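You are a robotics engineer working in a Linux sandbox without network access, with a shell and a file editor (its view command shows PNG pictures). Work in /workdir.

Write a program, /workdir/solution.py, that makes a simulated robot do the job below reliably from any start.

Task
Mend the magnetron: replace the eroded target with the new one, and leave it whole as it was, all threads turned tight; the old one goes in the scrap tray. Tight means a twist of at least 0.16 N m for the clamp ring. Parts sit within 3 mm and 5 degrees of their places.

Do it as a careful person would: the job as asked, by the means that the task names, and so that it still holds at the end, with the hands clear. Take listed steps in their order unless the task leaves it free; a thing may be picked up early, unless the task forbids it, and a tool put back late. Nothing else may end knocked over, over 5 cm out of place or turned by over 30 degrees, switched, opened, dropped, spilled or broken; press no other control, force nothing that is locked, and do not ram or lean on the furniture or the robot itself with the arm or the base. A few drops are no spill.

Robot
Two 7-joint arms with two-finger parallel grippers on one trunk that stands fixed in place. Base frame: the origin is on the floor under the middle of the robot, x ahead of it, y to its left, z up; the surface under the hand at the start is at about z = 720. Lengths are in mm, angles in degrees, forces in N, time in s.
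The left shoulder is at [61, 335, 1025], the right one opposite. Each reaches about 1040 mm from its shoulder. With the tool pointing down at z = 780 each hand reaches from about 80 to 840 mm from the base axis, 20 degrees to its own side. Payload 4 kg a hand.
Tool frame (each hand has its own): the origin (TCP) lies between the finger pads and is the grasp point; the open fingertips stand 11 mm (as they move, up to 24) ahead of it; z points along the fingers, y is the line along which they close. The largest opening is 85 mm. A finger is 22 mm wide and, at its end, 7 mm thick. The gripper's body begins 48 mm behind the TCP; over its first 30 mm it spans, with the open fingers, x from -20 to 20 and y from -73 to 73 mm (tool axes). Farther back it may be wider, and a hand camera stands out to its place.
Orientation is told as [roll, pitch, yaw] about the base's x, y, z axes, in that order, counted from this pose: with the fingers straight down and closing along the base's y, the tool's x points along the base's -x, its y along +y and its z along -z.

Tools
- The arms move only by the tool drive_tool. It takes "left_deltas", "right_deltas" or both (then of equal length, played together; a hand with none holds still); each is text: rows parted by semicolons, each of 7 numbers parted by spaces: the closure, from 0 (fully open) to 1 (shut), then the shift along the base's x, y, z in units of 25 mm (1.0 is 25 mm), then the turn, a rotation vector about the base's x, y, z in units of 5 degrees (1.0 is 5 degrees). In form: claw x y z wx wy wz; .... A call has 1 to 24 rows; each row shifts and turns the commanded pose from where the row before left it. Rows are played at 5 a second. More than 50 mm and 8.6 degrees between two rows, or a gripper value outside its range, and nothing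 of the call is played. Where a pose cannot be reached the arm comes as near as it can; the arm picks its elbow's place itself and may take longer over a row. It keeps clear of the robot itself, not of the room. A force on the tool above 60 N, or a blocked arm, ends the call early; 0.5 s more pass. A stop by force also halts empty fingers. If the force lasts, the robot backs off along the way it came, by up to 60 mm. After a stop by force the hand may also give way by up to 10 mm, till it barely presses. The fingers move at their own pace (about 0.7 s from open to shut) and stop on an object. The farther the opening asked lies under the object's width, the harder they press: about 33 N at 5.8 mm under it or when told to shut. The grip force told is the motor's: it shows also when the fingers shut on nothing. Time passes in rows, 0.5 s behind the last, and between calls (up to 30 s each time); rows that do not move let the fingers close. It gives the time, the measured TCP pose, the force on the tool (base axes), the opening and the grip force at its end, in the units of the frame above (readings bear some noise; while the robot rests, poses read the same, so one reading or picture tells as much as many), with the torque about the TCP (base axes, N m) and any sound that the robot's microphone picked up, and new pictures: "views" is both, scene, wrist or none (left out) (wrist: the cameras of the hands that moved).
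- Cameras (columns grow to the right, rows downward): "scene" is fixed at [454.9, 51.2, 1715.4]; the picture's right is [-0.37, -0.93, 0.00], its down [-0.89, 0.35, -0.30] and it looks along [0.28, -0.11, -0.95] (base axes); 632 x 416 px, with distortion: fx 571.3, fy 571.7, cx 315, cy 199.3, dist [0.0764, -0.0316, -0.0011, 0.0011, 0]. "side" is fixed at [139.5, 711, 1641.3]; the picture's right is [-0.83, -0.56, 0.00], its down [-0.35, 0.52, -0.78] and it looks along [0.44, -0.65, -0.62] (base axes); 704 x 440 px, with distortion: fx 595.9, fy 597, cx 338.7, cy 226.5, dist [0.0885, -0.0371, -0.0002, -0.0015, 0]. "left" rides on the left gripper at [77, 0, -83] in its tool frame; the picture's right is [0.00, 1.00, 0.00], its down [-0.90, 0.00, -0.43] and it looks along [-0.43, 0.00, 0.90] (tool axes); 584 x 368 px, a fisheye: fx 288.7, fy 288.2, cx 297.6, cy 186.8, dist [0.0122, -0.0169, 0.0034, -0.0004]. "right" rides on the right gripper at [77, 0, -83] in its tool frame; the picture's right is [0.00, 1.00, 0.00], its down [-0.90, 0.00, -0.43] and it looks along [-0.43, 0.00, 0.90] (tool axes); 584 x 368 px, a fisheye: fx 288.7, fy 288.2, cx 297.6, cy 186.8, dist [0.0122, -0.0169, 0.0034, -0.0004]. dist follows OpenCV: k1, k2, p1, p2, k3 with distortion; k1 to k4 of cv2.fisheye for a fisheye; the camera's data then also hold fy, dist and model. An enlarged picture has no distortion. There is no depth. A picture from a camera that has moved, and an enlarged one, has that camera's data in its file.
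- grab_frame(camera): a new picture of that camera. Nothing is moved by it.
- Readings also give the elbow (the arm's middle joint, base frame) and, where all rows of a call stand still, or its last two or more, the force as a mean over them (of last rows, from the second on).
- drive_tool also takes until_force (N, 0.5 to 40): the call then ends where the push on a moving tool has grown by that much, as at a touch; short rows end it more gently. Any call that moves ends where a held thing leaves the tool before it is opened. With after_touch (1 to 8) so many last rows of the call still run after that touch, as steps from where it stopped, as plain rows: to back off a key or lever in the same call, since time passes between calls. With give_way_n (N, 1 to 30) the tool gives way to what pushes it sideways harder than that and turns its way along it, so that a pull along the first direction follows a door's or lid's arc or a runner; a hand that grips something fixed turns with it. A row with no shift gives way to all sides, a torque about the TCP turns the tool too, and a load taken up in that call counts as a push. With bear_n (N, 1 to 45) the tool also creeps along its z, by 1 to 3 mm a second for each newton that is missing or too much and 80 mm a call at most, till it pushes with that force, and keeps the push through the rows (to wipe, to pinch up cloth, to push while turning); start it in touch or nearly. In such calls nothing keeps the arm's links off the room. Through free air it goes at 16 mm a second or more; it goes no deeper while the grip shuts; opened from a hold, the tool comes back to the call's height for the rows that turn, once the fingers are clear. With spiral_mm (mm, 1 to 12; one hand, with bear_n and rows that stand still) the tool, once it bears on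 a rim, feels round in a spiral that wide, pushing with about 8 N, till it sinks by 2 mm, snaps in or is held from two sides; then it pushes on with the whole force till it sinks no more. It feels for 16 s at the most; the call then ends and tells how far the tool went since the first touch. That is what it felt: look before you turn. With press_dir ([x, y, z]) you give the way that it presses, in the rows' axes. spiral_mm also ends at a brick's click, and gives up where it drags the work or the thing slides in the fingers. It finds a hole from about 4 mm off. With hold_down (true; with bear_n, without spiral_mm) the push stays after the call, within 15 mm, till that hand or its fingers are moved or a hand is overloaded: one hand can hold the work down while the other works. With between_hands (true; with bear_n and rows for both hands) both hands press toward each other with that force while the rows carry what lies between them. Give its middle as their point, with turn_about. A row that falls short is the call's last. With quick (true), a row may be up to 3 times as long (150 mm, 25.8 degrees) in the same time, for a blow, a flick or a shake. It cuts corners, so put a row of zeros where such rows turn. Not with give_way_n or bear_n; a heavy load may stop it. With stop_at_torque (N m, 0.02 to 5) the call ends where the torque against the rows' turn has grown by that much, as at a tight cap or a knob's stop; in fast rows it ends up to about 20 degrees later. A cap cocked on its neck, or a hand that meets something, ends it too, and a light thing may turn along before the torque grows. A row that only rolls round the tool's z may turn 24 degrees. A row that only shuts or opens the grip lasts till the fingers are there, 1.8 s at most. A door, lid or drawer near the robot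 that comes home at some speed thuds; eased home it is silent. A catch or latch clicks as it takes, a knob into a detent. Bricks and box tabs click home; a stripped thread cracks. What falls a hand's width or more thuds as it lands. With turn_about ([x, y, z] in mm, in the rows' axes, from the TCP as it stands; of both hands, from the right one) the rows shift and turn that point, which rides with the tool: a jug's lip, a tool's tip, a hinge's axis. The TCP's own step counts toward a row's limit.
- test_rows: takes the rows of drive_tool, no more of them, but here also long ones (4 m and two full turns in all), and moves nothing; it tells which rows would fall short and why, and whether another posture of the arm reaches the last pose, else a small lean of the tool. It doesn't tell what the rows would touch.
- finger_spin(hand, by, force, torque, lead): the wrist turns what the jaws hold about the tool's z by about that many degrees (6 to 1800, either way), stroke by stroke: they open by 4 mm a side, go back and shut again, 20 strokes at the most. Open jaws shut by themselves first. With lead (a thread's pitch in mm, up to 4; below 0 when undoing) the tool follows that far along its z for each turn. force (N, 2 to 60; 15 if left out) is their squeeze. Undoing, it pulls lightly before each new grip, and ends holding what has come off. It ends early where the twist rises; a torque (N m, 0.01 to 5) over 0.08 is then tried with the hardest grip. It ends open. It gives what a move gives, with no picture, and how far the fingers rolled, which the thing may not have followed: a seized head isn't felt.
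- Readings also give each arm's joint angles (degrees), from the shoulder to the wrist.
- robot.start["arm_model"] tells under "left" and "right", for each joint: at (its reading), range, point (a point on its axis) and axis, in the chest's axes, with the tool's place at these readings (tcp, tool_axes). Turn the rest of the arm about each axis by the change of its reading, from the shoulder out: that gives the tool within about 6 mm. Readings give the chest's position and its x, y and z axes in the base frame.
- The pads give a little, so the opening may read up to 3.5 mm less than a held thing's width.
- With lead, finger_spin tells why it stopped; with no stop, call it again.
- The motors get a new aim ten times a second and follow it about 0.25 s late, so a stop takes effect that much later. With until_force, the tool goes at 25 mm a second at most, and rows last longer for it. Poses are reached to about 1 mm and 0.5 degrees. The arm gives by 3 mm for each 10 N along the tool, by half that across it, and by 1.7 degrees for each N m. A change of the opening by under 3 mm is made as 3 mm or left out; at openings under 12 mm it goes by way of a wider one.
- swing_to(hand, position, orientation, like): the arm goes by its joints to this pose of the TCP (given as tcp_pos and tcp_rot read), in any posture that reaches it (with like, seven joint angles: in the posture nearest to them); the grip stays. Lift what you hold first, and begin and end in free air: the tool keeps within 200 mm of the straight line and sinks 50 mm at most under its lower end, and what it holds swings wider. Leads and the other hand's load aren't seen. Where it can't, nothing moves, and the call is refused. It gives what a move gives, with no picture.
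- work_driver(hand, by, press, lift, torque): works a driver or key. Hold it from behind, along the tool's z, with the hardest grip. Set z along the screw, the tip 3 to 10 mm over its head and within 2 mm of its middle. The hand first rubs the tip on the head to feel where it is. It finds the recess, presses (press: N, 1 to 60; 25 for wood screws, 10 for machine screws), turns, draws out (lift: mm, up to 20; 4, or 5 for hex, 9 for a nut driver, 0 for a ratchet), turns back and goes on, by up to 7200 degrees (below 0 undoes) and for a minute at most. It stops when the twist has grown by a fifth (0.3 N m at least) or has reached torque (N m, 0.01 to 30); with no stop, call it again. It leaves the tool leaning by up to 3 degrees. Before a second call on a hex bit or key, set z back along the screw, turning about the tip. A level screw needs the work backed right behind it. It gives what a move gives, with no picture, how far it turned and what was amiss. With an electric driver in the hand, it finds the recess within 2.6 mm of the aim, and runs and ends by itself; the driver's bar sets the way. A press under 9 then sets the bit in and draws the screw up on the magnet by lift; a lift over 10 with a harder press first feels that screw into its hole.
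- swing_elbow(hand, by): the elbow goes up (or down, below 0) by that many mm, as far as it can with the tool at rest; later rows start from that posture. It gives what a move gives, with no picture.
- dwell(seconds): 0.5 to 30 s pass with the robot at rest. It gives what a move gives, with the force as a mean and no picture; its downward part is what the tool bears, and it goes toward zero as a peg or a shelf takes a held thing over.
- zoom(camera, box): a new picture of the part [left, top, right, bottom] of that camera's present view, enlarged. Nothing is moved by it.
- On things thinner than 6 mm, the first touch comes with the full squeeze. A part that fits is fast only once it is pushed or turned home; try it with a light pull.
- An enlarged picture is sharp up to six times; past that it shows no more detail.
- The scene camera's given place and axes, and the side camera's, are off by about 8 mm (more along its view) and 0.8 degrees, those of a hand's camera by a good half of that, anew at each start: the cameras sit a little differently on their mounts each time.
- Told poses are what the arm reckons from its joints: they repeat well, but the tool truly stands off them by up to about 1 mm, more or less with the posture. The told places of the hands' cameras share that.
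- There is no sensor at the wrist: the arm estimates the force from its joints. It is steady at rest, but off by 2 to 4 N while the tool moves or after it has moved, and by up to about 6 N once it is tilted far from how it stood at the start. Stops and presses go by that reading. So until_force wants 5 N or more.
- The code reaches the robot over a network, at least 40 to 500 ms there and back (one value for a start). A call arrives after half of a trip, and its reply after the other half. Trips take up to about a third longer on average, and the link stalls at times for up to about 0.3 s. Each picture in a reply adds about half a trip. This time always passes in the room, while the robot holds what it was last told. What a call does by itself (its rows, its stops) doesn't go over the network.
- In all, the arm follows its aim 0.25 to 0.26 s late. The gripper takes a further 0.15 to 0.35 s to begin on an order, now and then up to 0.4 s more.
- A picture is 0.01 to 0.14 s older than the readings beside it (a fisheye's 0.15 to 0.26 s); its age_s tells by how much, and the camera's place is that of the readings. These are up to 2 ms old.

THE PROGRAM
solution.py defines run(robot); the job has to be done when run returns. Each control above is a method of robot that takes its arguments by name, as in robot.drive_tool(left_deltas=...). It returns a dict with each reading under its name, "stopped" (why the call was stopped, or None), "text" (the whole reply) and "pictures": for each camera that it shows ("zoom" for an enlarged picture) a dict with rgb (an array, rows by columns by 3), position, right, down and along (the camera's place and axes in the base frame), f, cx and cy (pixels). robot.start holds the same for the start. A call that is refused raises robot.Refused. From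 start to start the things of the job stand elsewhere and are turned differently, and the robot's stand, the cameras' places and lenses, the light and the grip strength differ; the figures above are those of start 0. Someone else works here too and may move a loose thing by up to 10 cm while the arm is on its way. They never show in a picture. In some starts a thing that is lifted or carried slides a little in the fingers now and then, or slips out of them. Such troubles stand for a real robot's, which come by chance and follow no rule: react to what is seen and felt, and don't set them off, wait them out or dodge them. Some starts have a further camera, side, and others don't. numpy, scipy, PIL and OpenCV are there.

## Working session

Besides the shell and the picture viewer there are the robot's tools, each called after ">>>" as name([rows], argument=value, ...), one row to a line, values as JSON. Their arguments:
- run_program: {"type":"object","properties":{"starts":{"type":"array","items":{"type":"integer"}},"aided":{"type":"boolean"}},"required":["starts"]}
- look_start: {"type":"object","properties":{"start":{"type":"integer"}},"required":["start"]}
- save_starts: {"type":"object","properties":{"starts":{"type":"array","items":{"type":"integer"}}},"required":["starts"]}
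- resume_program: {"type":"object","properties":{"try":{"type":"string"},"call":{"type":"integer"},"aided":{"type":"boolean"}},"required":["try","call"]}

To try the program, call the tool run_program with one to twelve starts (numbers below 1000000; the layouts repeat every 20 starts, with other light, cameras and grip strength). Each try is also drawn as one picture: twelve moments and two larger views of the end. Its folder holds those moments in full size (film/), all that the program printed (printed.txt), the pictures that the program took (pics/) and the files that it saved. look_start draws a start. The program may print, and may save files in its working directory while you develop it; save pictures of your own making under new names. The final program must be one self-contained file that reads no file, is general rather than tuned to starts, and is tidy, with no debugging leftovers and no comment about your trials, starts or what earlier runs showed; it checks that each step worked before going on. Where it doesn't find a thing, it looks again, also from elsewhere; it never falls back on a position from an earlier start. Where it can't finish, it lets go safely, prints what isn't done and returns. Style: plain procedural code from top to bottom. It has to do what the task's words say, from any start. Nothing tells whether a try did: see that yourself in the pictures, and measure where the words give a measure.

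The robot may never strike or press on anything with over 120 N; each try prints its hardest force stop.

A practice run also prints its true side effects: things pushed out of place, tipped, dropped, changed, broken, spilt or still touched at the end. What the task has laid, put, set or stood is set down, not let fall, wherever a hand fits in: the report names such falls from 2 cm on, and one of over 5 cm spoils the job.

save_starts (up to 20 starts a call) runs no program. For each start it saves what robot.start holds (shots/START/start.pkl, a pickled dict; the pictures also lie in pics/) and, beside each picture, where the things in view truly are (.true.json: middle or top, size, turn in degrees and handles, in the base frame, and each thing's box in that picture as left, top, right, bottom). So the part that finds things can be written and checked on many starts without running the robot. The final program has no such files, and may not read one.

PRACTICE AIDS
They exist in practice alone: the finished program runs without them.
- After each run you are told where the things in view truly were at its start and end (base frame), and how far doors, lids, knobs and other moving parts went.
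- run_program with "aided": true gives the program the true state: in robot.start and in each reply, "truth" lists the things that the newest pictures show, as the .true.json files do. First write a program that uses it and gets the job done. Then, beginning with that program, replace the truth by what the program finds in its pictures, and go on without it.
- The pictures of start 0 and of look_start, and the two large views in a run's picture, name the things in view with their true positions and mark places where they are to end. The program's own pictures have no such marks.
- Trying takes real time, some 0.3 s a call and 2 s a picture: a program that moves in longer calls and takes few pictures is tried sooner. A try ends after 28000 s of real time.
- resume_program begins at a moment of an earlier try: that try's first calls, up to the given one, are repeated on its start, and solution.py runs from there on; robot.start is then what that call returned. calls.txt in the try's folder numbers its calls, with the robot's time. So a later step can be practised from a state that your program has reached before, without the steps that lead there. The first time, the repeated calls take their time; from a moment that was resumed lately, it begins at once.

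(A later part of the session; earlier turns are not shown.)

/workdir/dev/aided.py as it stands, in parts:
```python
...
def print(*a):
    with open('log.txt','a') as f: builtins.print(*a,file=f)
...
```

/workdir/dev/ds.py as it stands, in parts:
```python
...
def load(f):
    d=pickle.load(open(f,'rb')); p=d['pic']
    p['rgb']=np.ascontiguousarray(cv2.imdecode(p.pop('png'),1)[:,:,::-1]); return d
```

```bash
cd /workdir; cat dev/geo.py dev/ds.py dev/mont.py; cat dev/meas.py; cat dev/meas2.py; cat dev/meas3.py
```

```text
import numpy as np, cv2, pickle, json, glob
def project(pic, pts):
    d = np.asarray(pts, float) - pic["position"]
    z = d @ pic["along"]
    x, y = d @ pic["right"], d @ pic["down"]
    k = pic.get("dist")
    if pic.get("model") == "fisheye":
        r = np.hypot(x, y) + 1e-9
        t = np.arctan2(r, z); t2 = t*t
        s = t*(1+t2*(k[0]+t2*(k[1]+t2*(k[2]+t2*k[3]))))/r
        u, v = x*s, y*s
        ok = t < 1.25
    else:
        zz = np.maximum(z, 1e-3)
        u, v = x/zz, y/zz
        ok = z > 1
        if k is not None:
            r2 = u*u+v*v
            ok = ok & (r2 < 0.8)
            g = 1+r2*(k[0]+r2*(k[1]+r2*k[4]))
            u, v = u*g+2*k[2]*u*v+k[3]*(r2+2*u*u), v*g+k[2]*(r2+2*v*v)+2*k[3]*u*v
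    px = np.stack([pic["cx"]+pic["f"]*u, pic["cy"]+pic.get("fy", pic["f"])*v], -1)
    return np.where(ok[..., None], px, -1e4)
def ortho(pic, xs, ys, z):
    X, Y = np.meshgrid(xs, ys, indexing="ij")
    px = project(pic, np.stack([X, Y, np.full_like(X, z)], -1)).astype(np.float32)
    return cv2.remap(pic["rgb"], px[..., 0], px[..., 1], cv2.INTER_LINEAR)
import pickle,glob,cv2,numpy as np
def load(f):
    d=pickle.load(open(f,'rb')); p=d['pic']
    p['rgb']=np.ascontiguousarray(cv2.imdecode(p.pop('png'),1)[:,:,::-1]); return d
import sys,cv2,numpy as np
cols=int(sys.argv[1]); sz=int(sys.argv[2]); fs=sys.argv[3:]
ims=[]
for f in fs:
    im=cv2.imread(f); s=sz/max(im.shape[:2]); im=cv2.resize(im,None,fx=s,fy=s,interpolation=cv2.INTER_AREA if s<1 else cv2.INTER_CUBIC)
    ims.append((f,im))
H=max(i.shape[0] for _,i in ims)
out=[]
for f,im in ims:
    c=np.zeros((H,sz,3),np.uint8); c[:im.shape[0],:im.shape[1]]=im[:H,:sz]
    cv2.putText(c,f.split('/')[-1][:-4],(3,16),0,0.55,(0,255,255),1); out.append(c)
while len(out)%cols: out.append(np.zeros_like(out[0]))
cv2.imwrite('/workdir/pics/m.png',np.vstack([np.hstack(out[i:i+cols]) for i in range(0,len(out),cols)]))
import sys; sys.path.insert(0,'/workdir/dev')
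from ds import *
from geo import project
from scipy.spatial.transform import Rotation as Rot
from scipy.optimize import least_squares
from scipy.ndimage import map_coordinates
DOWN=np.diag([-1.,1.,-1.])
def corrected(d,x):
    p=dict(d['pic']); h=d['hand']
    A=Rot.from_euler('xyz',d['now'][h+'_tcp_rot'],degrees=True).as_matrix()@DOWN
    p['position']=p['position']+A@x[:3]
    Q=A@Rot.from_rotvec(x[3:6],degrees=True).as_matrix()@A.T
    for k in ('right','down','along'): p[k]=Q@p[k]
    return p
def tensor(rgb,s=1.0):
    g=cv2.GaussianBlur(np.sqrt(rgb.astype(np.float32))*16,(0,0),s)
    gx=cv2.Sobel(g,cv2.CV_32F,1,0)/8; gy=cv2.Sobel(g,cv2.CV_32F,0,1)/8
    return (gx*gx).sum(2),(gx*gy).sum(2),(gy*gy).sum(2)
def field(rgb,s,blur,T=2.):
    a,b,c=tensor(rgb,s); n=a+c+T*T
    f=np.dstack([(a-c)/n,2*b/n])
    return cv2.GaussianBlur(f,(0,0),blur) if blur else f
A=np.radians(np.arange(0,360,5)); U=np.stack([np.cos(A),np.sin(A),0*A],1); Tn=np.stack([-np.sin(A),np.cos(A),0*A],1)
def resp(p,F,P,T):
    u=project(p,P); t=project(p,P+T*.1)-u; t/=np.linalg.norm(t,axis=-1,keepdims=True)+1e-12
    c2=t[...,1]**2-t[...,0]**2; s2=-2*t[...,0]*t[...,1]
    return map_coordinates(F[...,0],[u[...,1],u[...,0]],order=1)*c2+map_coordinates(F[...,1],[u[...,1],u[...,0]],order=1)*s2
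def circ(c,r,z): return np.array([c[0],c[1],z])+r*U
def calibrate(D,g):
    from scipy.optimize import minimize
    x=np.zeros(9); x[8]=733
    rings=lambda x:[(28,832),(25,832),(52,x[8])]
    # coarse: each view's shift, then joint
    obs=[]
    for d in D:
        F=field(d['pic']['rgb'],1.5,2); best=None
        sh=np.stack(np.meshgrid(np.arange(-10,10.1,.5),np.arange(-10,10.1,.5),[0]),-1).reshape(-1,1,3)
        s=sum(resp(d['pic'],F,circ(g,r,z)+sh,Tn).mean(1) for r,z in rings(x)[:2]); k=sh[s.argmax(),0]
        obs.append(project(d['pic'],circ(g,28,832)+k))
    f=lambda y:np.concatenate([(project(corrected(d,np.r_[y[:3],0,0,0]),circ(g[:2]+y[3:5],28,832))-o).ravel() for d,o in zip(D,obs)]+[y[2:3]*3])
    y=least_squares(f,np.zeros(5)).x; x[:3]=y[:3]; x[6:8]=y[3:5]
    return x
def edges_at(p,Tn_,P,T,k):
    u=project(p,P); t=project(p,P+T*.1)-u; t/=np.linalg.norm(t,axis=-1,keepdims=True); n=np.stack([t[:,1],-t[:,0]],1)
    o=np.arange(-k-1,k+1.1,.5); q=u[:,None]+n[:,None]*o[None,:,None]
    a,b,c=[map_coordinates(m,[q[...,1],q[...,0]],order=1) for m in Tn_]
    nx,ny=n[:,:1],n[:,1:]; g=np.sqrt(np.maximum(0,a*nx*nx+2*b*nx*ny+c*ny*ny))
    w=g[:,2:-2]*np.exp(-.5*(o[2:-2]/k)**2); i=w.argmax(1)+2; r=np.arange(len(u))
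    l,m,h=g[r,i-1],g[r,i],g[r,i+1]; dd=np.clip(.5*(l-h)/(l-2*m+h-1e-9),-1,1)
    return u+n*(o[i]+.5*dd)[:,None],n,(m>3)&(m>=l)&(m>=h)
def refine(D,g,x,free=False):
    Ts=[tensor(d['pic']['rgb']) for d in D]; x=np.r_[x[:8],28,25,52,733.]
    rings=lambda x:[(x[8],832),(x[9],832),(x[10],x[11])]
    for k in (7,6,5,4,3,3):
        obs=[]
        for j,d in enumerate(D):
            p=corrected(d,x)
            for i,(r,z) in enumerate(rings(x)):
                P=circ(g[:2]+x[6:8],r,z); q,n,ok=edges_at(p,Ts[j],P,Tn,k*(2 if i==2 and k>4 else 1))
                if i==2:
                    v=p['position']-g; v[2]=0; ok&=U@v/np.linalg.norm(v)>-0.1
                obs.append((j,i,q,n,ok))
        def f(x):
            ps=[corrected(d,x) for d in D]; R=rings(x)
            return np.concatenate([((project(ps[j],circ(g[:2]+x[6:8],*R[i]))-q)*n).sum(1)[ok] for j,i,q,n,ok in obs]+[x[:3]/3,x[3:6]/.3,[(x[8]-28)*30]])
        s=least_squares(f,x,loss='cauchy',f_scale=k/4); x=s.x
    return x,np.median(abs(s.fun))
if __name__=='__main__':
    out={}
    for run in sorted(glob.glob('/workdir/runs/01[01]_*')):
        D=[load(f) for f in sorted(glob.glob(run+'/ds_00[1-4].pkl'))]
        g=np.array([t for t in D[0]['truth'] if t['name']=='gun chimney'][0]['centre'])
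        x,e=refine(D,g,calibrate(D,g)); out[run]=(x,g,D[0]['hand'])
        print(run[-8:],D[0]['hand'][0],np.round(x,2),round(e,2))
    pickle.dump(out,open('/workdir/dev/cal.pkl','wb'))
from meas import *
np.set_printoptions(suppress=True,linewidth=150)
def refine2(D,g,x):
    Ts=[tensor(d['pic']['rgb']) for d in D]; x=x[:8].copy()
    R=[(28,832),(24.87,832),(51.8,733)]
    for k in (8,7,6,5,4,3,3):
        obs=[]
        for j,d in enumerate(D):
            p=corrected(d,x)
            for i,(r,z) in enumerate(R):
                q,n,ok=edges_at(p,Ts[j],circ(g[:2]+x[6:8],r,z),Tn,k)
                if i==2:
                    v=p['position']-g; v[2]=0; ok&=U@v/np.linalg.norm(v)>-0.1
                obs.append((j,i,q,n,ok))
        def f(x):
            ps=[corrected(d,x) for d in D]
            return np.concatenate([((project(ps[j],circ(g[:2]+x[6:8],*R[i]))-q)*n).sum(1)[ok] for j,i,q,n,ok in obs])
        for it in range(3):
            w=1/np.sqrt(1+(f(x)/(k/3))**2)/3
            x=least_squares(lambda y:np.r_[f(y)*w,y[:3]/4,y[3:6]/.3],x).x
    return x,np.median(abs(f(x)))
cal={}
for run in sorted(glob.glob('/workdir/runs/01[01]_*')):
    D=[load(f) for f in sorted(glob.glob(run+'/ds_00[1-4].pkl'))]
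    g=np.array([t for t in D[0]['truth'] if t['name']=='gun chimney'][0]['centre'])
    x,e=refine2(D,g,calibrate(D,g)); cal[run]=(x,g,D[0]['hand'])
    print(run[-8:],D[0]['hand'][0],np.round(x,2),round(e,2))
pickle.dump(cal,open('/workdir/dev/cal.pkl','wb'))
from meas import *
cal=pickle.load(open('/workdir/dev/cal.pkl','rb'))
rs=np.arange(10,55,.25); zs=np.arange(718,836,.25)
def vote(tag,idx,ref,zr):
    M=0; n=0
    for run,(x,g,h) in list(cal.items())[::2]:
        L=[f for f in sorted(glob.glob(run+'/ds_*.pkl')) if pickle.load(open(f,'rb'))['tag']==tag]
        if len(L)<=abs(idx): continue
        d=load(L[idx])
        if d['hand']!=h: continue
        p=corrected(d,x); F=field(p['rgb'],1.,0.,3.)
        c=np.array([t for t in d['truth'] if t['name']==ref[0]][0]['centre'])
        sh=np.stack(np.meshgrid(np.arange(-2,2.1,.1),np.arange(-2,2.1,.1),[0]),-1).reshape(-1,1,3)
        a,b,cc=tensor(p['rgb']); mag=np.sqrt(a+cc); F2=field(p['rgb'],1.,0.,15.)
        s=sum(resp(p,F2,circ(c,r,z)+sh,Tn).mean(1) for r,z in ref[1]); c=c+sh[s.argmax(),0]
        v=p['position']-c; v[2]=0; near=U@v/np.linalg.norm(v)>-0.15
        F=field(p['rgb'],1.,0.,8.)
        m=np.zeros((len(zs),len(rs),2))
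        for i,z in enumerate(zs):
            if not zr[0]<=z<=zr[1]: continue
            P=np.array([c[0],c[1],z])+rs[:,None,None]*U
            e=resp(p,F,P,Tn); m[i,:,0]=e[:,near].mean(1); m[i,:,1]=e.mean(1)
        M=M+m; n+=1
    M/=n
    from scipy.ndimage import maximum_filter
    for k,name in enumerate(('near','full')):
        m=M[...,k]; pk=np.argwhere((m==maximum_filter(m,size=(13,5)))&(m>0.11))
        print(tag,idx,name,n,[(float(rs[j]),float(zs[i]),round(float(m[i,j]),2)) for i,j in sorted(pk,key=lambda a:-m[a[0],a[1]])[:13]])
vote('pick gun chimney',0,('gun chimney',[(28,832),(24.87,832)]),(718,835))
vote('pick ground shield',0,('ground shield',[(29.5,798),(51.8,733)]),(718,808))
vote('ring on',0,('clamp ring',[(25,793),(51.8,733)]),(718,796))
vote('pick eroded target',0,('eroded target',[(19,790),(51.8,733)]),(718,793))
vote('placed gun chimney',0,('gun chimney',[(28,754),(24.87,754)]),(718,757))
vote('placed ground shield',0,('ground shield',[(29.5,772)]),(718,781))
vote('placed clamp ring',0,('clamp ring',[(25,739)]),(718,742))
vote('pick target',0,('target',[(19,752)]),(718,755))
```

View /workdir/start0/pics/000_scene.png

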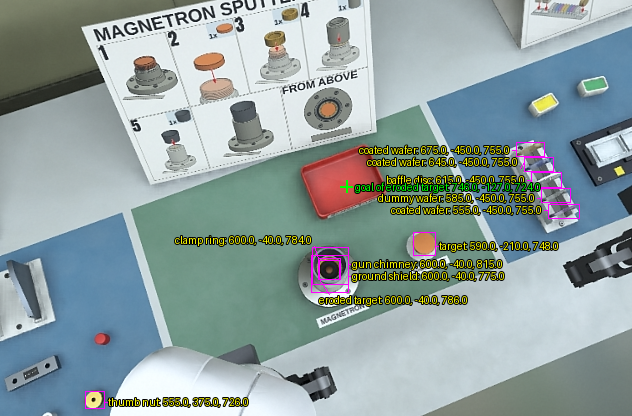

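```bash
cd /workdir; ls runs/011_start5 | head -50; python3 - <<'E'
import sys; sys.path.insert(0,'dev')
from ds import *
import os
os.makedirs('pics/t',exist_ok=True)
fs=[]
for f in sorted(glob.glob('runs/011_start5/ds_*.pkl')):
    d=load(f); n='pics/t/%s_%s.png'%(f[-7:-4],d['tag'].replace(' ','_')); cv2.imwrite(n,d['pic']['rgb'][:,:,::-1]); fs.append(n)
os.system('python3 dev/mont.py 7 270 '+' '.join(fs))
print(json.dumps(d['truth'])[:1500] if 0 else '')
E
cat shots/0/pics/000_scene.true.json | head -c 3000
```

```text
calls.txt
ds_001.pkl
ds_002.pkl
ds_003.pkl
ds_004.pkl
ds_005.pkl
ds_006.pkl
ds_007.pkl
ds_008.pkl
ds_009.pkl
ds_010.pkl
ds_011.pkl
ds_012.pkl
ds_013.pkl
ds_014.pkl
ds_015.pkl
ds_016.pkl
ds_017.pkl
ds_018.pkl
ds_019.pkl
ds_020.pkl
ds_021.pkl
ds_022.pkl
ds_023.pkl
ds_024.pkl
ds_025.pkl
ds_026.pkl
ds_027.pkl
ds_028.pkl
ds_029.pkl
ds_030.pkl
ds_031.pkl
ds_032.pkl
film
film.png
log.txt
pics
printed.txt
solution.py

{"time_s": 0.0, "things": [{"name": "target", "centre": [590.0, -210.0, 748.0], "size": [38.0, 38.0, 8.0], "yaw": -90.0, "tilt": 0, "foot_top_z": [744.0, 752.0], "box": [413, 232, 435, 255]}, {"name": "ground shield", "centre": [600.0, -40.0, 775.0], "size": [59.0, 59.0, 58.0], "yaw": -90.0, "tilt": 0, "foot_top_z": [746.0, 804.0], "box": [311, 255, 348, 292]}, {"name": "gun chimney", "centre": [600.0, -40.0, 815.0], "size": [56.0, 56.0, 34.0], "yaw": -90.0, "tilt": 0, "foot_top_z": [798.0, 832.0], "box": [312, 247, 348, 284]}, {"name": "clamp ring", "centre": [600.0, -40.0, 784.0], "size": [50.0, 50.0, 19.0], "yaw": -90.0, "tilt": 0, "foot_top_z": [774.0, 793.0], "box": [318, 258, 340, 279]}, {"name": "eroded target", "centre": [600.0, -40.0, 786.0], "size": [38.0, 38.0, 8.0], "yaw": -90.0, "tilt": 0, "foot_top_z": [782.0, 790.0], "box": [319, 260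, 339, 279]}, {"name": "scrap", "top": [746.0, -127.0, 724.0], "size": [124.0, 94.0], "yaw": -90.0}, {"name": "coated wafer", "centre": [555.0, -450.0, 755.0], "size": [1.0, 51.0, 51.0], "yaw": 0.0, "tilt": 0, "foot_top_z": [730.0, 780.0], "box": [548, 204, 579, 218]}, {"name": "dummy wafer", "centre": [585.0, -450.0, 755.0], "size": [1.0, 51.0, 51.0], "yaw": 0.0, "tilt": 0, "foot_top_z": [730.0, 780.0], "box": [541, 188, 570, 202]}, {"name": "baffle disc", "centre": [615.0, -450.0, 755.0], "size": [3.0, 51.0, 51.0], "yaw": 0.0, "tilt": 0, "foot_top_z": [730.0, 780.0], "box": [531, 172, 561, 187]}, {"name": "thumb nut", "centre": [555.0, 310.0, 726.0], "size": [25.0, 25.0, 13.0], "yaw": -90.0, "tilt": 0, "foot_top_z": [720.0, 733.0]}, {"name": "coated wafer", "centre": [645.0, -450.0, 755.0], "size": [1.0, 51.0, 51.0], "yaw": 0.0, "tilt": 0, "foot_top_z": [730.0, 780.0], "box": [524, 157, 553, 171]}, {"name": "coated wafer", "centre": [675.0, -450.0, 755.0], "size": [1.0, 51.0, 51.0], "yaw": 0.0, "tilt": 0, "foot_top_z": [730.0, 780.0], "box": [516, 142, 544, 156]}, {"name": "thumb nut", "centre": [555.0, 375.0, 726.0], "size": [25.0, 25.0, 13.0], "yaw": -90.0, "tilt": 0, "foot_top_z": [720.0, 733.0], "box": [85, 391, 104, 408]}]}
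```

View /workdir/pics/m.png

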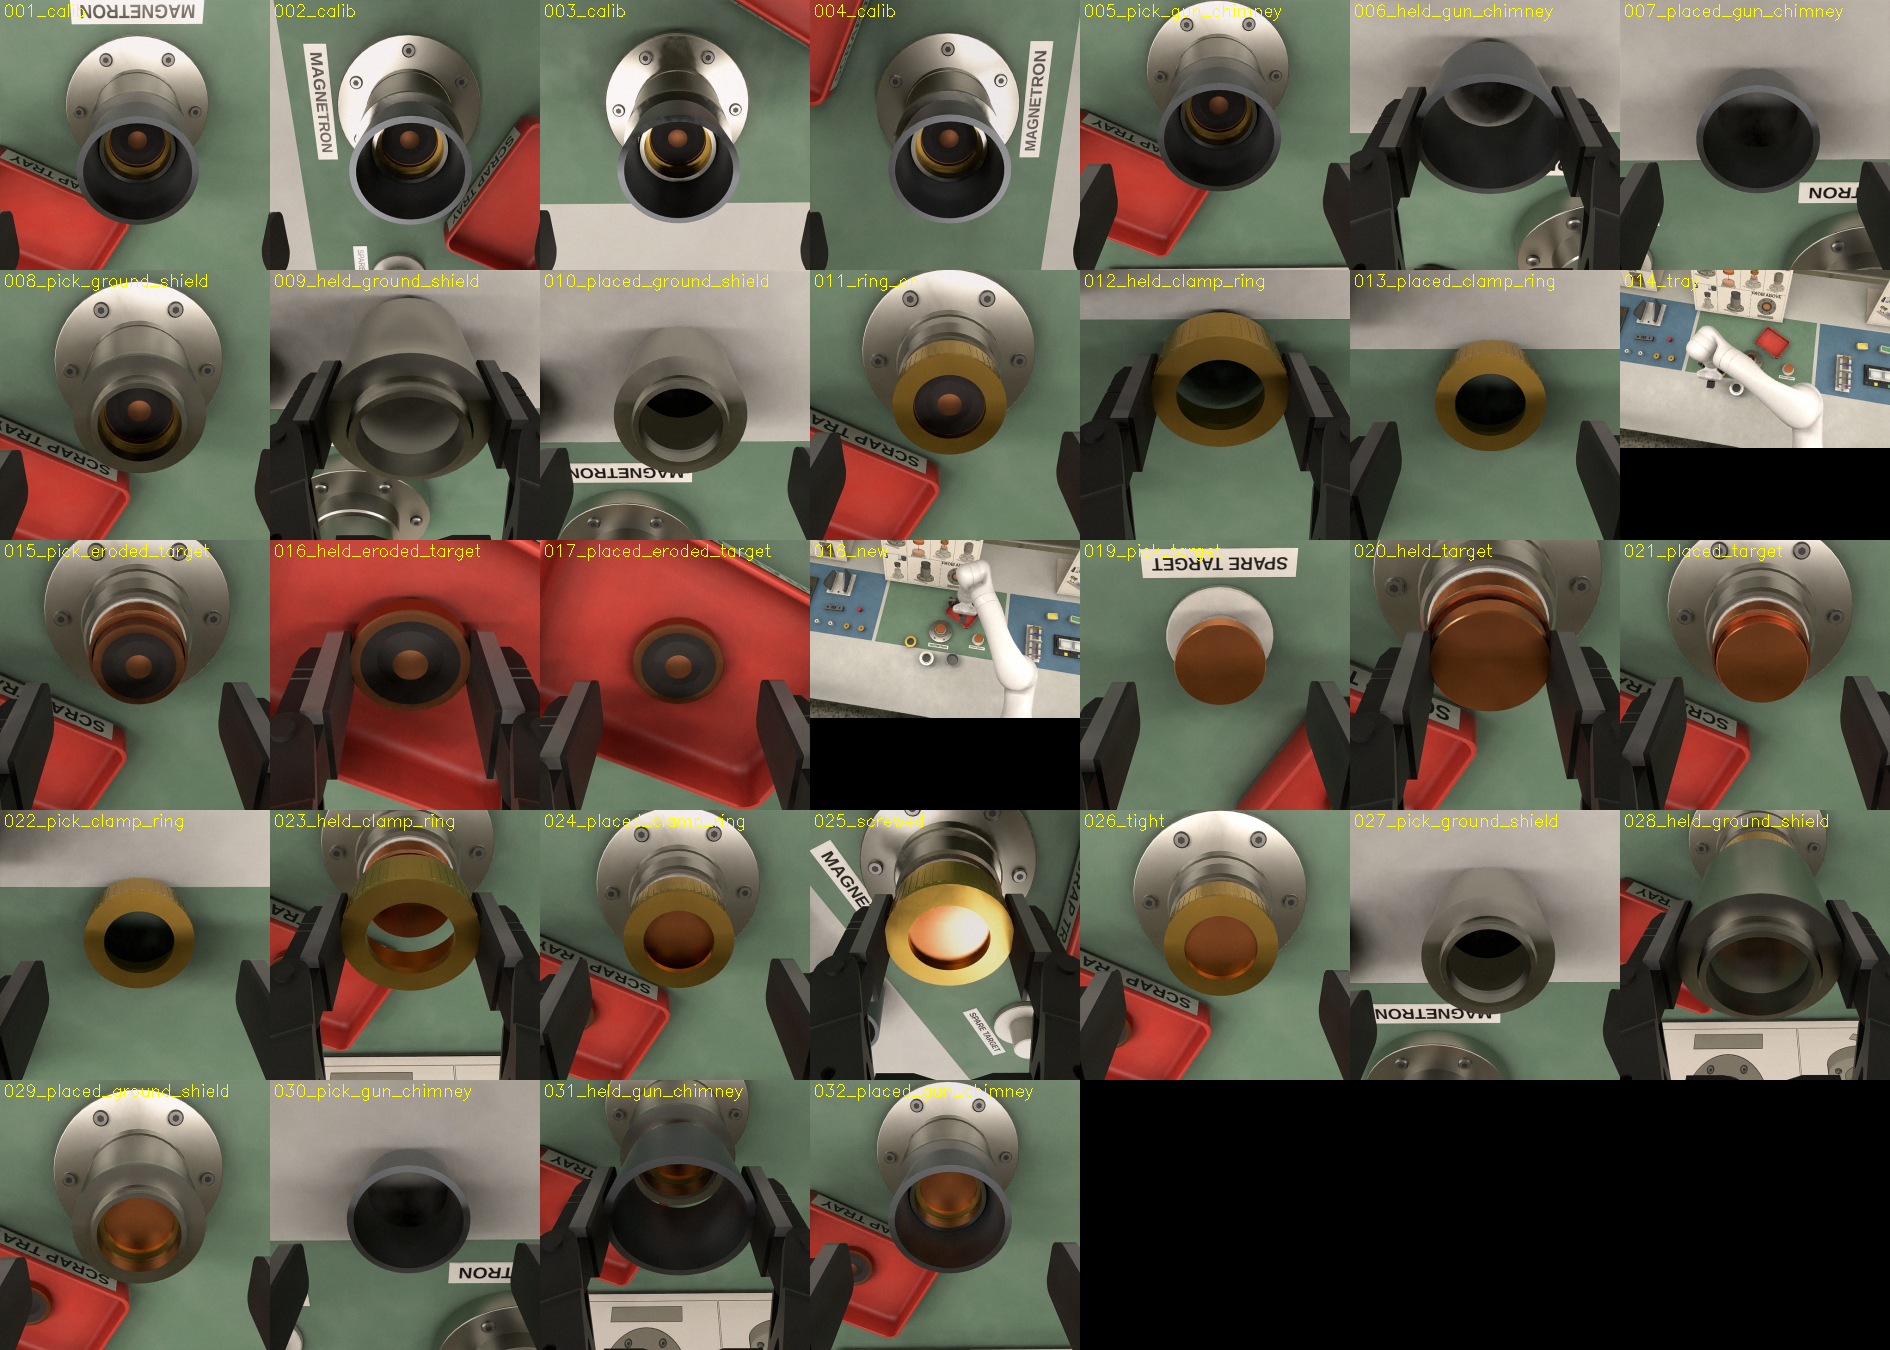

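>>> save_starts(starts=[100,101,102,103,104,105,106,107,108,109,110,111,112,113,114,115,116,117,118,119])

```text
shots/100: start.pkl, pics/000_scene.true.json, pics/000_right.true.json, pics/000_left.true.json, pics/000_side.true.json
shots/101: start.pkl, pics/000_scene.true.json, pics/000_right.true.json, pics/000_left.true.json, pics/000_side.true.json
shots/102: start.pkl, pics/000_scene.true.json, pics/000_right.true.json, pics/000_left.true.json, pics/000_side.true.json
shots/103: start.pkl, pics/000_scene.true.json, pics/000_right.true.json, pics/000_left.true.json, pics/000_side.true.json
shots/104: start.pkl, pics/000_scene.true.json, pics/000_right.true.json, pics/000_left.true.json, pics/000_side.true.json
shots/105: start.pkl, pics/000_scene.true.json, pics/000_right.true.json, pics/000_left.true.json, pics/000_side.true.json
shots/106: start.pkl, pics/000_scene.true.json, pics/000_right.true.json, pics/000_left.true.json, pics/000_side.true.json
shots/107: start.pkl, pics/000_scene.true.json, pics/000_right.true.json, pics/000_left.true.json, pics/000_side.true.json
shots/108: start.pkl, pics/000_scene.true.json, pics/000_right.true.json, pics/000_left.true.json, pics/000_side.true.json
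shots/109: start.pkl, pics/000_scene.true.json, pics/000_right.true.json, pics/000_left.true.json, pics/000_side.true.json
shots/110: start.pkl, pics/000_scene.true.json, pics/000_right.true.json, pics/000_left.true.json, pics/000_side.true.json
shots/111: start.pkl, pics/000_scene.true.json, pics/000_right.true.json, pics/000_left.true.json, pics/000_side.true.json
shots/112: start.pkl, pics/000_scene.true.json, pics/000_right.true.json, pics/000_left.true.json, pics/000_side.true.json
shots/113: start.pkl, pics/000_scene.true.json, pics/000_right.true.json, pics/000_left.true.json, pics/000_side.true.json
shots/114: start.pkl, pics/000_scene.true.json, pics/000_right.true.json, pics/000_left.true.json, pics/000_side.true.json
shots/115: start.pkl, pics/000_scene.true.json, pics/000_right.true.json, pics/000_left.true.json, pics/000_side.true.json
shots/116: start.pkl, pics/000_scene.true.json, pics/000_right.true.json, pics/000_left.true.json, pics/000_side.true.json
shots/117: start.pkl, pics/000_scene.true.json, pics/000_right.true.json, pics/000_left.true.json, pics/000_side.true.json
shots/118: start.pkl, pics/000_scene.true.json, pics/000_right.true.json, pics/000_left.true.json, pics/000_side.true.json
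shots/119: start.pkl, pics/000_scene.true.json, pics/000_right.true.json, pics/000_left.true.json, pics/000_side.true.json
```

```bash
cd /workdir; python3 - <<'E'
import pickle,json,glob,numpy as np
for s in list(range(20)):
  for k in (s,100+s):
    try: d=pickle.load(open('shots/%d/start.pkl'%k,'rb'))
    except Exception as e: print(k,e); continue
    T={}
    for f in glob.glob('shots/%d/pics/*.true.json'%k):
        for t in json.load(open(f))['things']: T[t['name']]=t
    print(k,list(d['pictures']),d['chest position'],d['left_tcp_pos'],d['right_tcp_pos'],T['gun chimney']['centre'],T['target']['centre'] if 'target' in T else None,T['scrap']['top'],T['scrap']['yaw'],np.round(d['pictures']['scene']['position']))
E
```

```text
0 ['scene', 'right', 'left', 'side'] [0.2, -0.1, 1024.7] [448.8, 99.7, 1065.5] [454.5, -298.8, 1092.9] [600.0, -40.0, 815.0] [590.0, -210.0, 748.0] [746.0, -127.0, 724.0] -90.0 [ 455.   51. 1715.]
100 ['scene', 'right', 'left', 'side'] [-0.0, -0.2, 1024.9] [451.1, 89.4, 1114.2] [490.1, -235.2, 1036.3] [600.0, -40.0, 815.0] [590.0, -210.0, 748.0] [746.0, -127.0, 724.0] -90.0 [ 512.  -98. 1716.]
1 ['scene', 'right', 'left', 'side'] [-0.1, -0.0, 1024.8] [453.4, 75.7, 1050.4] [409.1, -209.6, 1094.5] [650.0, -90.0, 815.0] [640.0, -260.0, 748.0] [678.0, 34.0, 724.0] -105.0 [ 725.   82. 1681.]
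101 ['scene', 'right', 'left', 'side'] [0.0, 0.0, 1025.0] [450.5, 91.7, 1052.0] [447.7, -308.0, 1089.0] [650.0, -90.0, 815.0] [640.0, -260.0, 748.0] [678.0, 34.0, 724.0] -105.0 [ 578. -178. 1708.]
2 ['scene', 'right', 'left', 'side'] [-0.0, 0.1, 1025.0] [489.4, 384.8, 1028.2] [438.6, -137.7, 1064.0] [600.0, 110.0, 815.0] [590.0, -60.0, 748.0] [604.0, 247.0, 724.0] -95.0 [ 740.  116. 1671.]
102 ['scene', 'right', 'left', 'side'] [0.2, -0.1, 1024.9] [474.3, 265.5, 1050.7] [523.3, -143.6, 1019.7] [600.0, 110.0, 815.0] [590.0, -60.0, 748.0] [604.0, 247.0, 724.0] -95.0 [ 577.   16. 1681.]
3 ['scene', 'right', 'left', 'side'] [0.0, -0.1, 1024.9] [426.7, 172.0, 1082.9] [463.0, -285.2, 1088.0] [550.0, -40.0, 815.0] [540.0, -210.0, 748.0] [533.0, 149.0, 724.0] -65.0 [ 430.    9. 1695.]
103 ['scene', 'right', 'left', 'side'] [0.0, 0.1, 1024.9] [429.8, 162.5, 1073.4] [410.5, -206.0, 1109.3] [550.0, -40.0, 815.0] [540.0, -210.0, 748.0] [533.0, 149.0, 724.0] -65.0 [ 717.   28. 1667.]
4 ['scene', 'right', 'left', 'side'] [-0.0, -0.0, 1024.8] [431.9, 157.7, 1105.9] [464.5, -282.3, 1053.2] [600.0, -40.0, 815.0] [590.0, -210.0, 748.0] [707.0, 108.0, 724.0] -80.0 [ 729. -223. 1720.]
104 ['scene', 'right', 'left', 'side'] [0.0, -0.2, 1024.6] [497.4, 218.9, 1060.7] [499.3, -215.3, 1023.5] [600.0, -40.0, 815.0] [590.0, -210.0, 748.0] [707.0, 108.0, 724.0] -80.0 [ 795.   28. 1712.]
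5 ['scene', 'right', 'left', 'side'] [-0.1, -0.1, 1025.0] [455.5, 63.4, 1100.7] [442.4, -315.7, 1067.9] [650.0, -90.0, 815.0] [640.0, -260.0, 748.0] [752.0, -174.0, 724.0] -118.0 [ 384. -143. 1695.]
105 ['scene', 'right', 'left', 'side'] [-0.1, -0.0, 1024.7] [448.5, 100.0, 1084.7] [456.3, -295.4, 1028.6] [650.0, -90.0, 815.0] [640.0, -260.0, 748.0] [752.0, -174.0, 724.0] -118.0 [ 368.   34. 1677.]
6 ['scene', 'right', 'left', 'side'] [-0.0, -0.0, 1024.8] [451.8, 302.6, 1064.1] [448.0, -103.6, 1099.6] [600.0, 60.0, 815.0] [590.0, -110.0, 748.0] [552.0, 247.0, 724.0] -73.0 [ 309.   48. 1737.]
106 ['scene', 'right', 'left', 'side'] [-0.0, -0.0, 1024.9] [451.1, 303.3, 1074.2] [446.1, -114.7, 1075.6] [600.0, 60.0, 815.0] [590.0, -110.0, 748.0] [552.0, 247.0, 724.0] -73.0 [ 539.  -63. 1773.]
7 ['scene', 'right', 'left', 'side'] [-0.2, -0.0, 1024.8] [465.9, 279.9, 1103.1] [514.8, -173.3, 1014.0] [650.0, 60.0, 815.0] [640.0, -110.0, 748.0] [731.0, 208.0, 724.0] -83.0 [ 545.  -69. 1728.]
107 ['scene', 'right', 'left', 'side'] [0.0, -0.1, 1024.8] [501.2, 210.3, 1016.6] [437.2, -144.1, 1074.4] [650.0, 60.0, 815.0] [640.0, -110.0, 748.0] [731.0, 208.0, 724.0] -83.0 [ 336.   49. 1680.]
8 ['scene', 'right', 'left', 'side'] [0.0, -0.3, 1024.8] [435.9, 146.2, 1064.5] [473.4, -267.2, 1014.0] [600.0, -40.0, 815.0] [590.0, -210.0, 748.0] [545.0, 179.0, 724.0] -81.0 [ 116.  -89. 2029.]
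108 ['scene', 'right', 'left', 'side'] [-0.1, 0.0, 1024.8] [526.3, 136.3, 1026.8] [403.0, -222.1, 1098.6] [600.0, -40.0, 815.0] [590.0, -210.0, 748.0] [545.0, 179.0, 724.0] -81.0 [ 251.  -91. 1706.]
9 ['scene', 'right', 'left', 'side'] [-0.0, 0.1, 1025.0] [401.7, 223.3, 1098.0] [440.8, -127.0, 1060.9] [600.0, 60.0, 815.0] [590.0, -110.0, 748.0] [588.0, 214.0, 724.0] -119.0 [ 347.   46. 1679.]
109 ['scene', 'right', 'left', 'side'] [0.0, 0.2, 1024.8] [535.6, 316.6, 1031.6] [448.4, -101.2, 1037.3] [600.0, 60.0, 815.0] [590.0, -110.0, 748.0] [588.0, 214.0, 724.0] -119.0 [ 169.   76. 1998.]
10 ['scene', 'right', 'left', 'side'] [-0.0, -0.0, 1024.7] [505.2, 281.7, 1020.6] [508.7, -191.9, 1022.3] [650.0, 60.0, 815.0] [640.0, -110.0, 748.0] [679.0, 222.0, 724.0] -107.0 [ 309.   30. 1643.]
110 ['scene', 'right', 'left', 'side'] [0.0, -0.0, 1024.7] [476.8, 261.1, 1084.9] [442.4, -126.0, 1051.5] [650.0, 60.0, 815.0] [640.0, -110.0, 748.0] [679.0, 222.0, 724.0] -107.0 [ 383.  -29. 1642.]
11 ['scene', 'right', 'left', 'side'] [-0.1, 0.0, 1024.8] [521.0, 154.3, 1017.2] [488.4, -239.0, 1043.7] [650.0, -90.0, 815.0] [640.0, -260.0, 748.0] [664.0, 78.0, 724.0] -83.0 [ 298.  -96. 1694.]
111 ['scene', 'right', 'left', 'side'] [-0.1, 0.0, 1024.6] [450.6, 90.7, 1061.8] [467.6, -277.2, 1036.3] [650.0, -90.0, 815.0] [640.0, -260.0, 748.0] [664.0, 78.0, 724.0] -83.0 [ 558.   58. 1738.]
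12 ['scene', 'right', 'left', 'side'] [-0.1, -0.1, 1024.8] [437.0, 142.1, 1087.1] [417.3, -193.4, 1101.1] [550.0, -40.0, 815.0] [540.0, -210.0, 748.0] [477.0, 132.0, 724.0] -120.0 [ 297.   23. 1682.]
112 ['scene', 'right', 'left', 'side'] [0.0, -0.0, 1024.9] [430.4, 160.9, 1053.7] [427.6, -169.2, 1063.2] [550.0, -40.0, 815.0] [540.0, -210.0, 748.0] [477.0, 132.0, 724.0] -120.0 [ 650.   10. 1696.]
13 ['scene', 'right', 'left', 'side'] [0.0, -0.1, 1024.8] [477.6, 258.6, 1043.9] [447.4, -106.7, 1111.1] [600.0, 60.0, 815.0] [590.0, -110.0, 748.0] [601.0, 276.0, 724.0] -126.0 [ 702.  111. 1740.]
113 ['scene', 'right', 'left', 'side'] [0.0, -0.0, 1024.8] [464.7, 283.2, 1081.1] [448.5, -99.0, 1068.6] [600.0, 60.0, 815.0] [590.0, -110.0, 748.0] [601.0, 276.0, 724.0] -126.0 [ 329.  117. 1716.]
14 ['scene', 'right', 'left', 'side'] [0.1, 0.1, 1024.8] [424.1, 177.8, 1103.6] [440.0, -134.0, 1099.4] [650.0, 10.0, 815.0] [640.0, -160.0, 748.0] [622.0, 181.0, 724.0] -87.0 [ 713.  147. 1703.]
114 ['scene', 'right', 'left', 'side'] [0.1, 0.1, 1024.8] [422.2, 183.7, 1076.9] [430.8, -163.5, 1097.1] [650.0, 10.0, 815.0] [640.0, -160.0, 748.0] [622.0, 181.0, 724.0] -87.0 [ 195.   53. 1970.]
15 ['scene', 'right', 'left', 'side'] [-0.0, -0.0, 1024.9] [486.7, 241.1, 1072.1] [429.4, -163.8, 1108.6] [550.0, 60.0, 815.0] [540.0, -110.0, 748.0] [484.0, 263.0, 724.0] -106.0 [  52.  171. 1961.]
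115 ['scene', 'right', 'left', 'side'] [0.0, -0.1, 1024.7] [490.5, 234.8, 1060.2] [430.5, -161.7, 1058.7] [550.0, 60.0, 815.0] [540.0, -110.0, 748.0] [484.0, 263.0, 724.0] -106.0 [ 298.   67. 1681.]
16 ['scene', 'right', 'left', 'side'] [0.1, -0.1, 1024.9] [464.7, 282.0, 1065.6] [375.1, -30.4, 1014.5] [550.0, 110.0, 815.0] [540.0, -60.0, 748.0] [484.0, 339.0, 724.0] -93.0 [ 183.  120. 1676.]
116 ['scene', 'right', 'left', 'side'] [0.1, -0.1, 1024.8] [495.2, 384.8, 1049.7] [372.6, -52.5, 1040.6] [550.0, 110.0, 815.0] [540.0, -60.0, 748.0] [484.0, 339.0, 724.0] -93.0 [ 694.  222. 2056.]
17 ['scene', 'right', 'left', 'side'] [-0.1, -0.1, 1024.9] [434.8, 149.4, 1048.5] [431.2, -158.7, 1081.1] [550.0, 10.0, 815.0] [540.0, -160.0, 748.0] [576.0, 171.0, 724.0] -111.0 [ 1.050e+02 -1.000e+00  1.975e+03]
117 ['scene', 'right', 'left', 'side'] [-0.0, 0.1, 1024.7] [494.5, 225.2, 1044.8] [430.7, -161.1, 1082.6] [550.0, 10.0, 815.0] [540.0, -160.0, 748.0] [576.0, 171.0, 724.0] -111.0 [  80.  -32. 1964.]
18 ['scene', 'right', 'left', 'side'] [-0.0, 0.0, 1024.9] [424.4, 176.7, 1090.1] [414.2, -199.3, 1096.0] [550.0, 60.0, 815.0] [540.0, -110.0, 748.0] [418.0, 44.0, 724.0] -10.0 [ 160.  -44. 1708.]
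118 ['scene', 'right', 'left', 'side'] [-0.0, -0.2, 1024.8] [404.9, 217.6, 1103.8] [442.5, -124.7, 1086.0] [550.0, 60.0, 815.0] [540.0, -110.0, 748.0] [418.0, 44.0, 724.0] -10.0 [ 202.   28. 1704.]
19 ['scene', 'right', 'left', 'side'] [-0.1, 0.0, 1025.0] [501.4, 208.9, 1010.4] [426.5, -171.7, 1075.6] [550.0, 10.0, 815.0] [540.0, -160.0, 748.0] [650.0, 168.0, 724.0] -102.0 [ 788.   16. 1705.]
119 ['scene', 'right', 'left', 'side'] [0.2, -0.3, 1024.9] [402.6, 222.2, 1109.3] [487.5, -240.1, 1065.1] [550.0, 10.0, 815.0] [540.0, -160.0, 748.0] [650.0, 168.0, 724.0] -102.0 [ 426.   60. 1743.]
```

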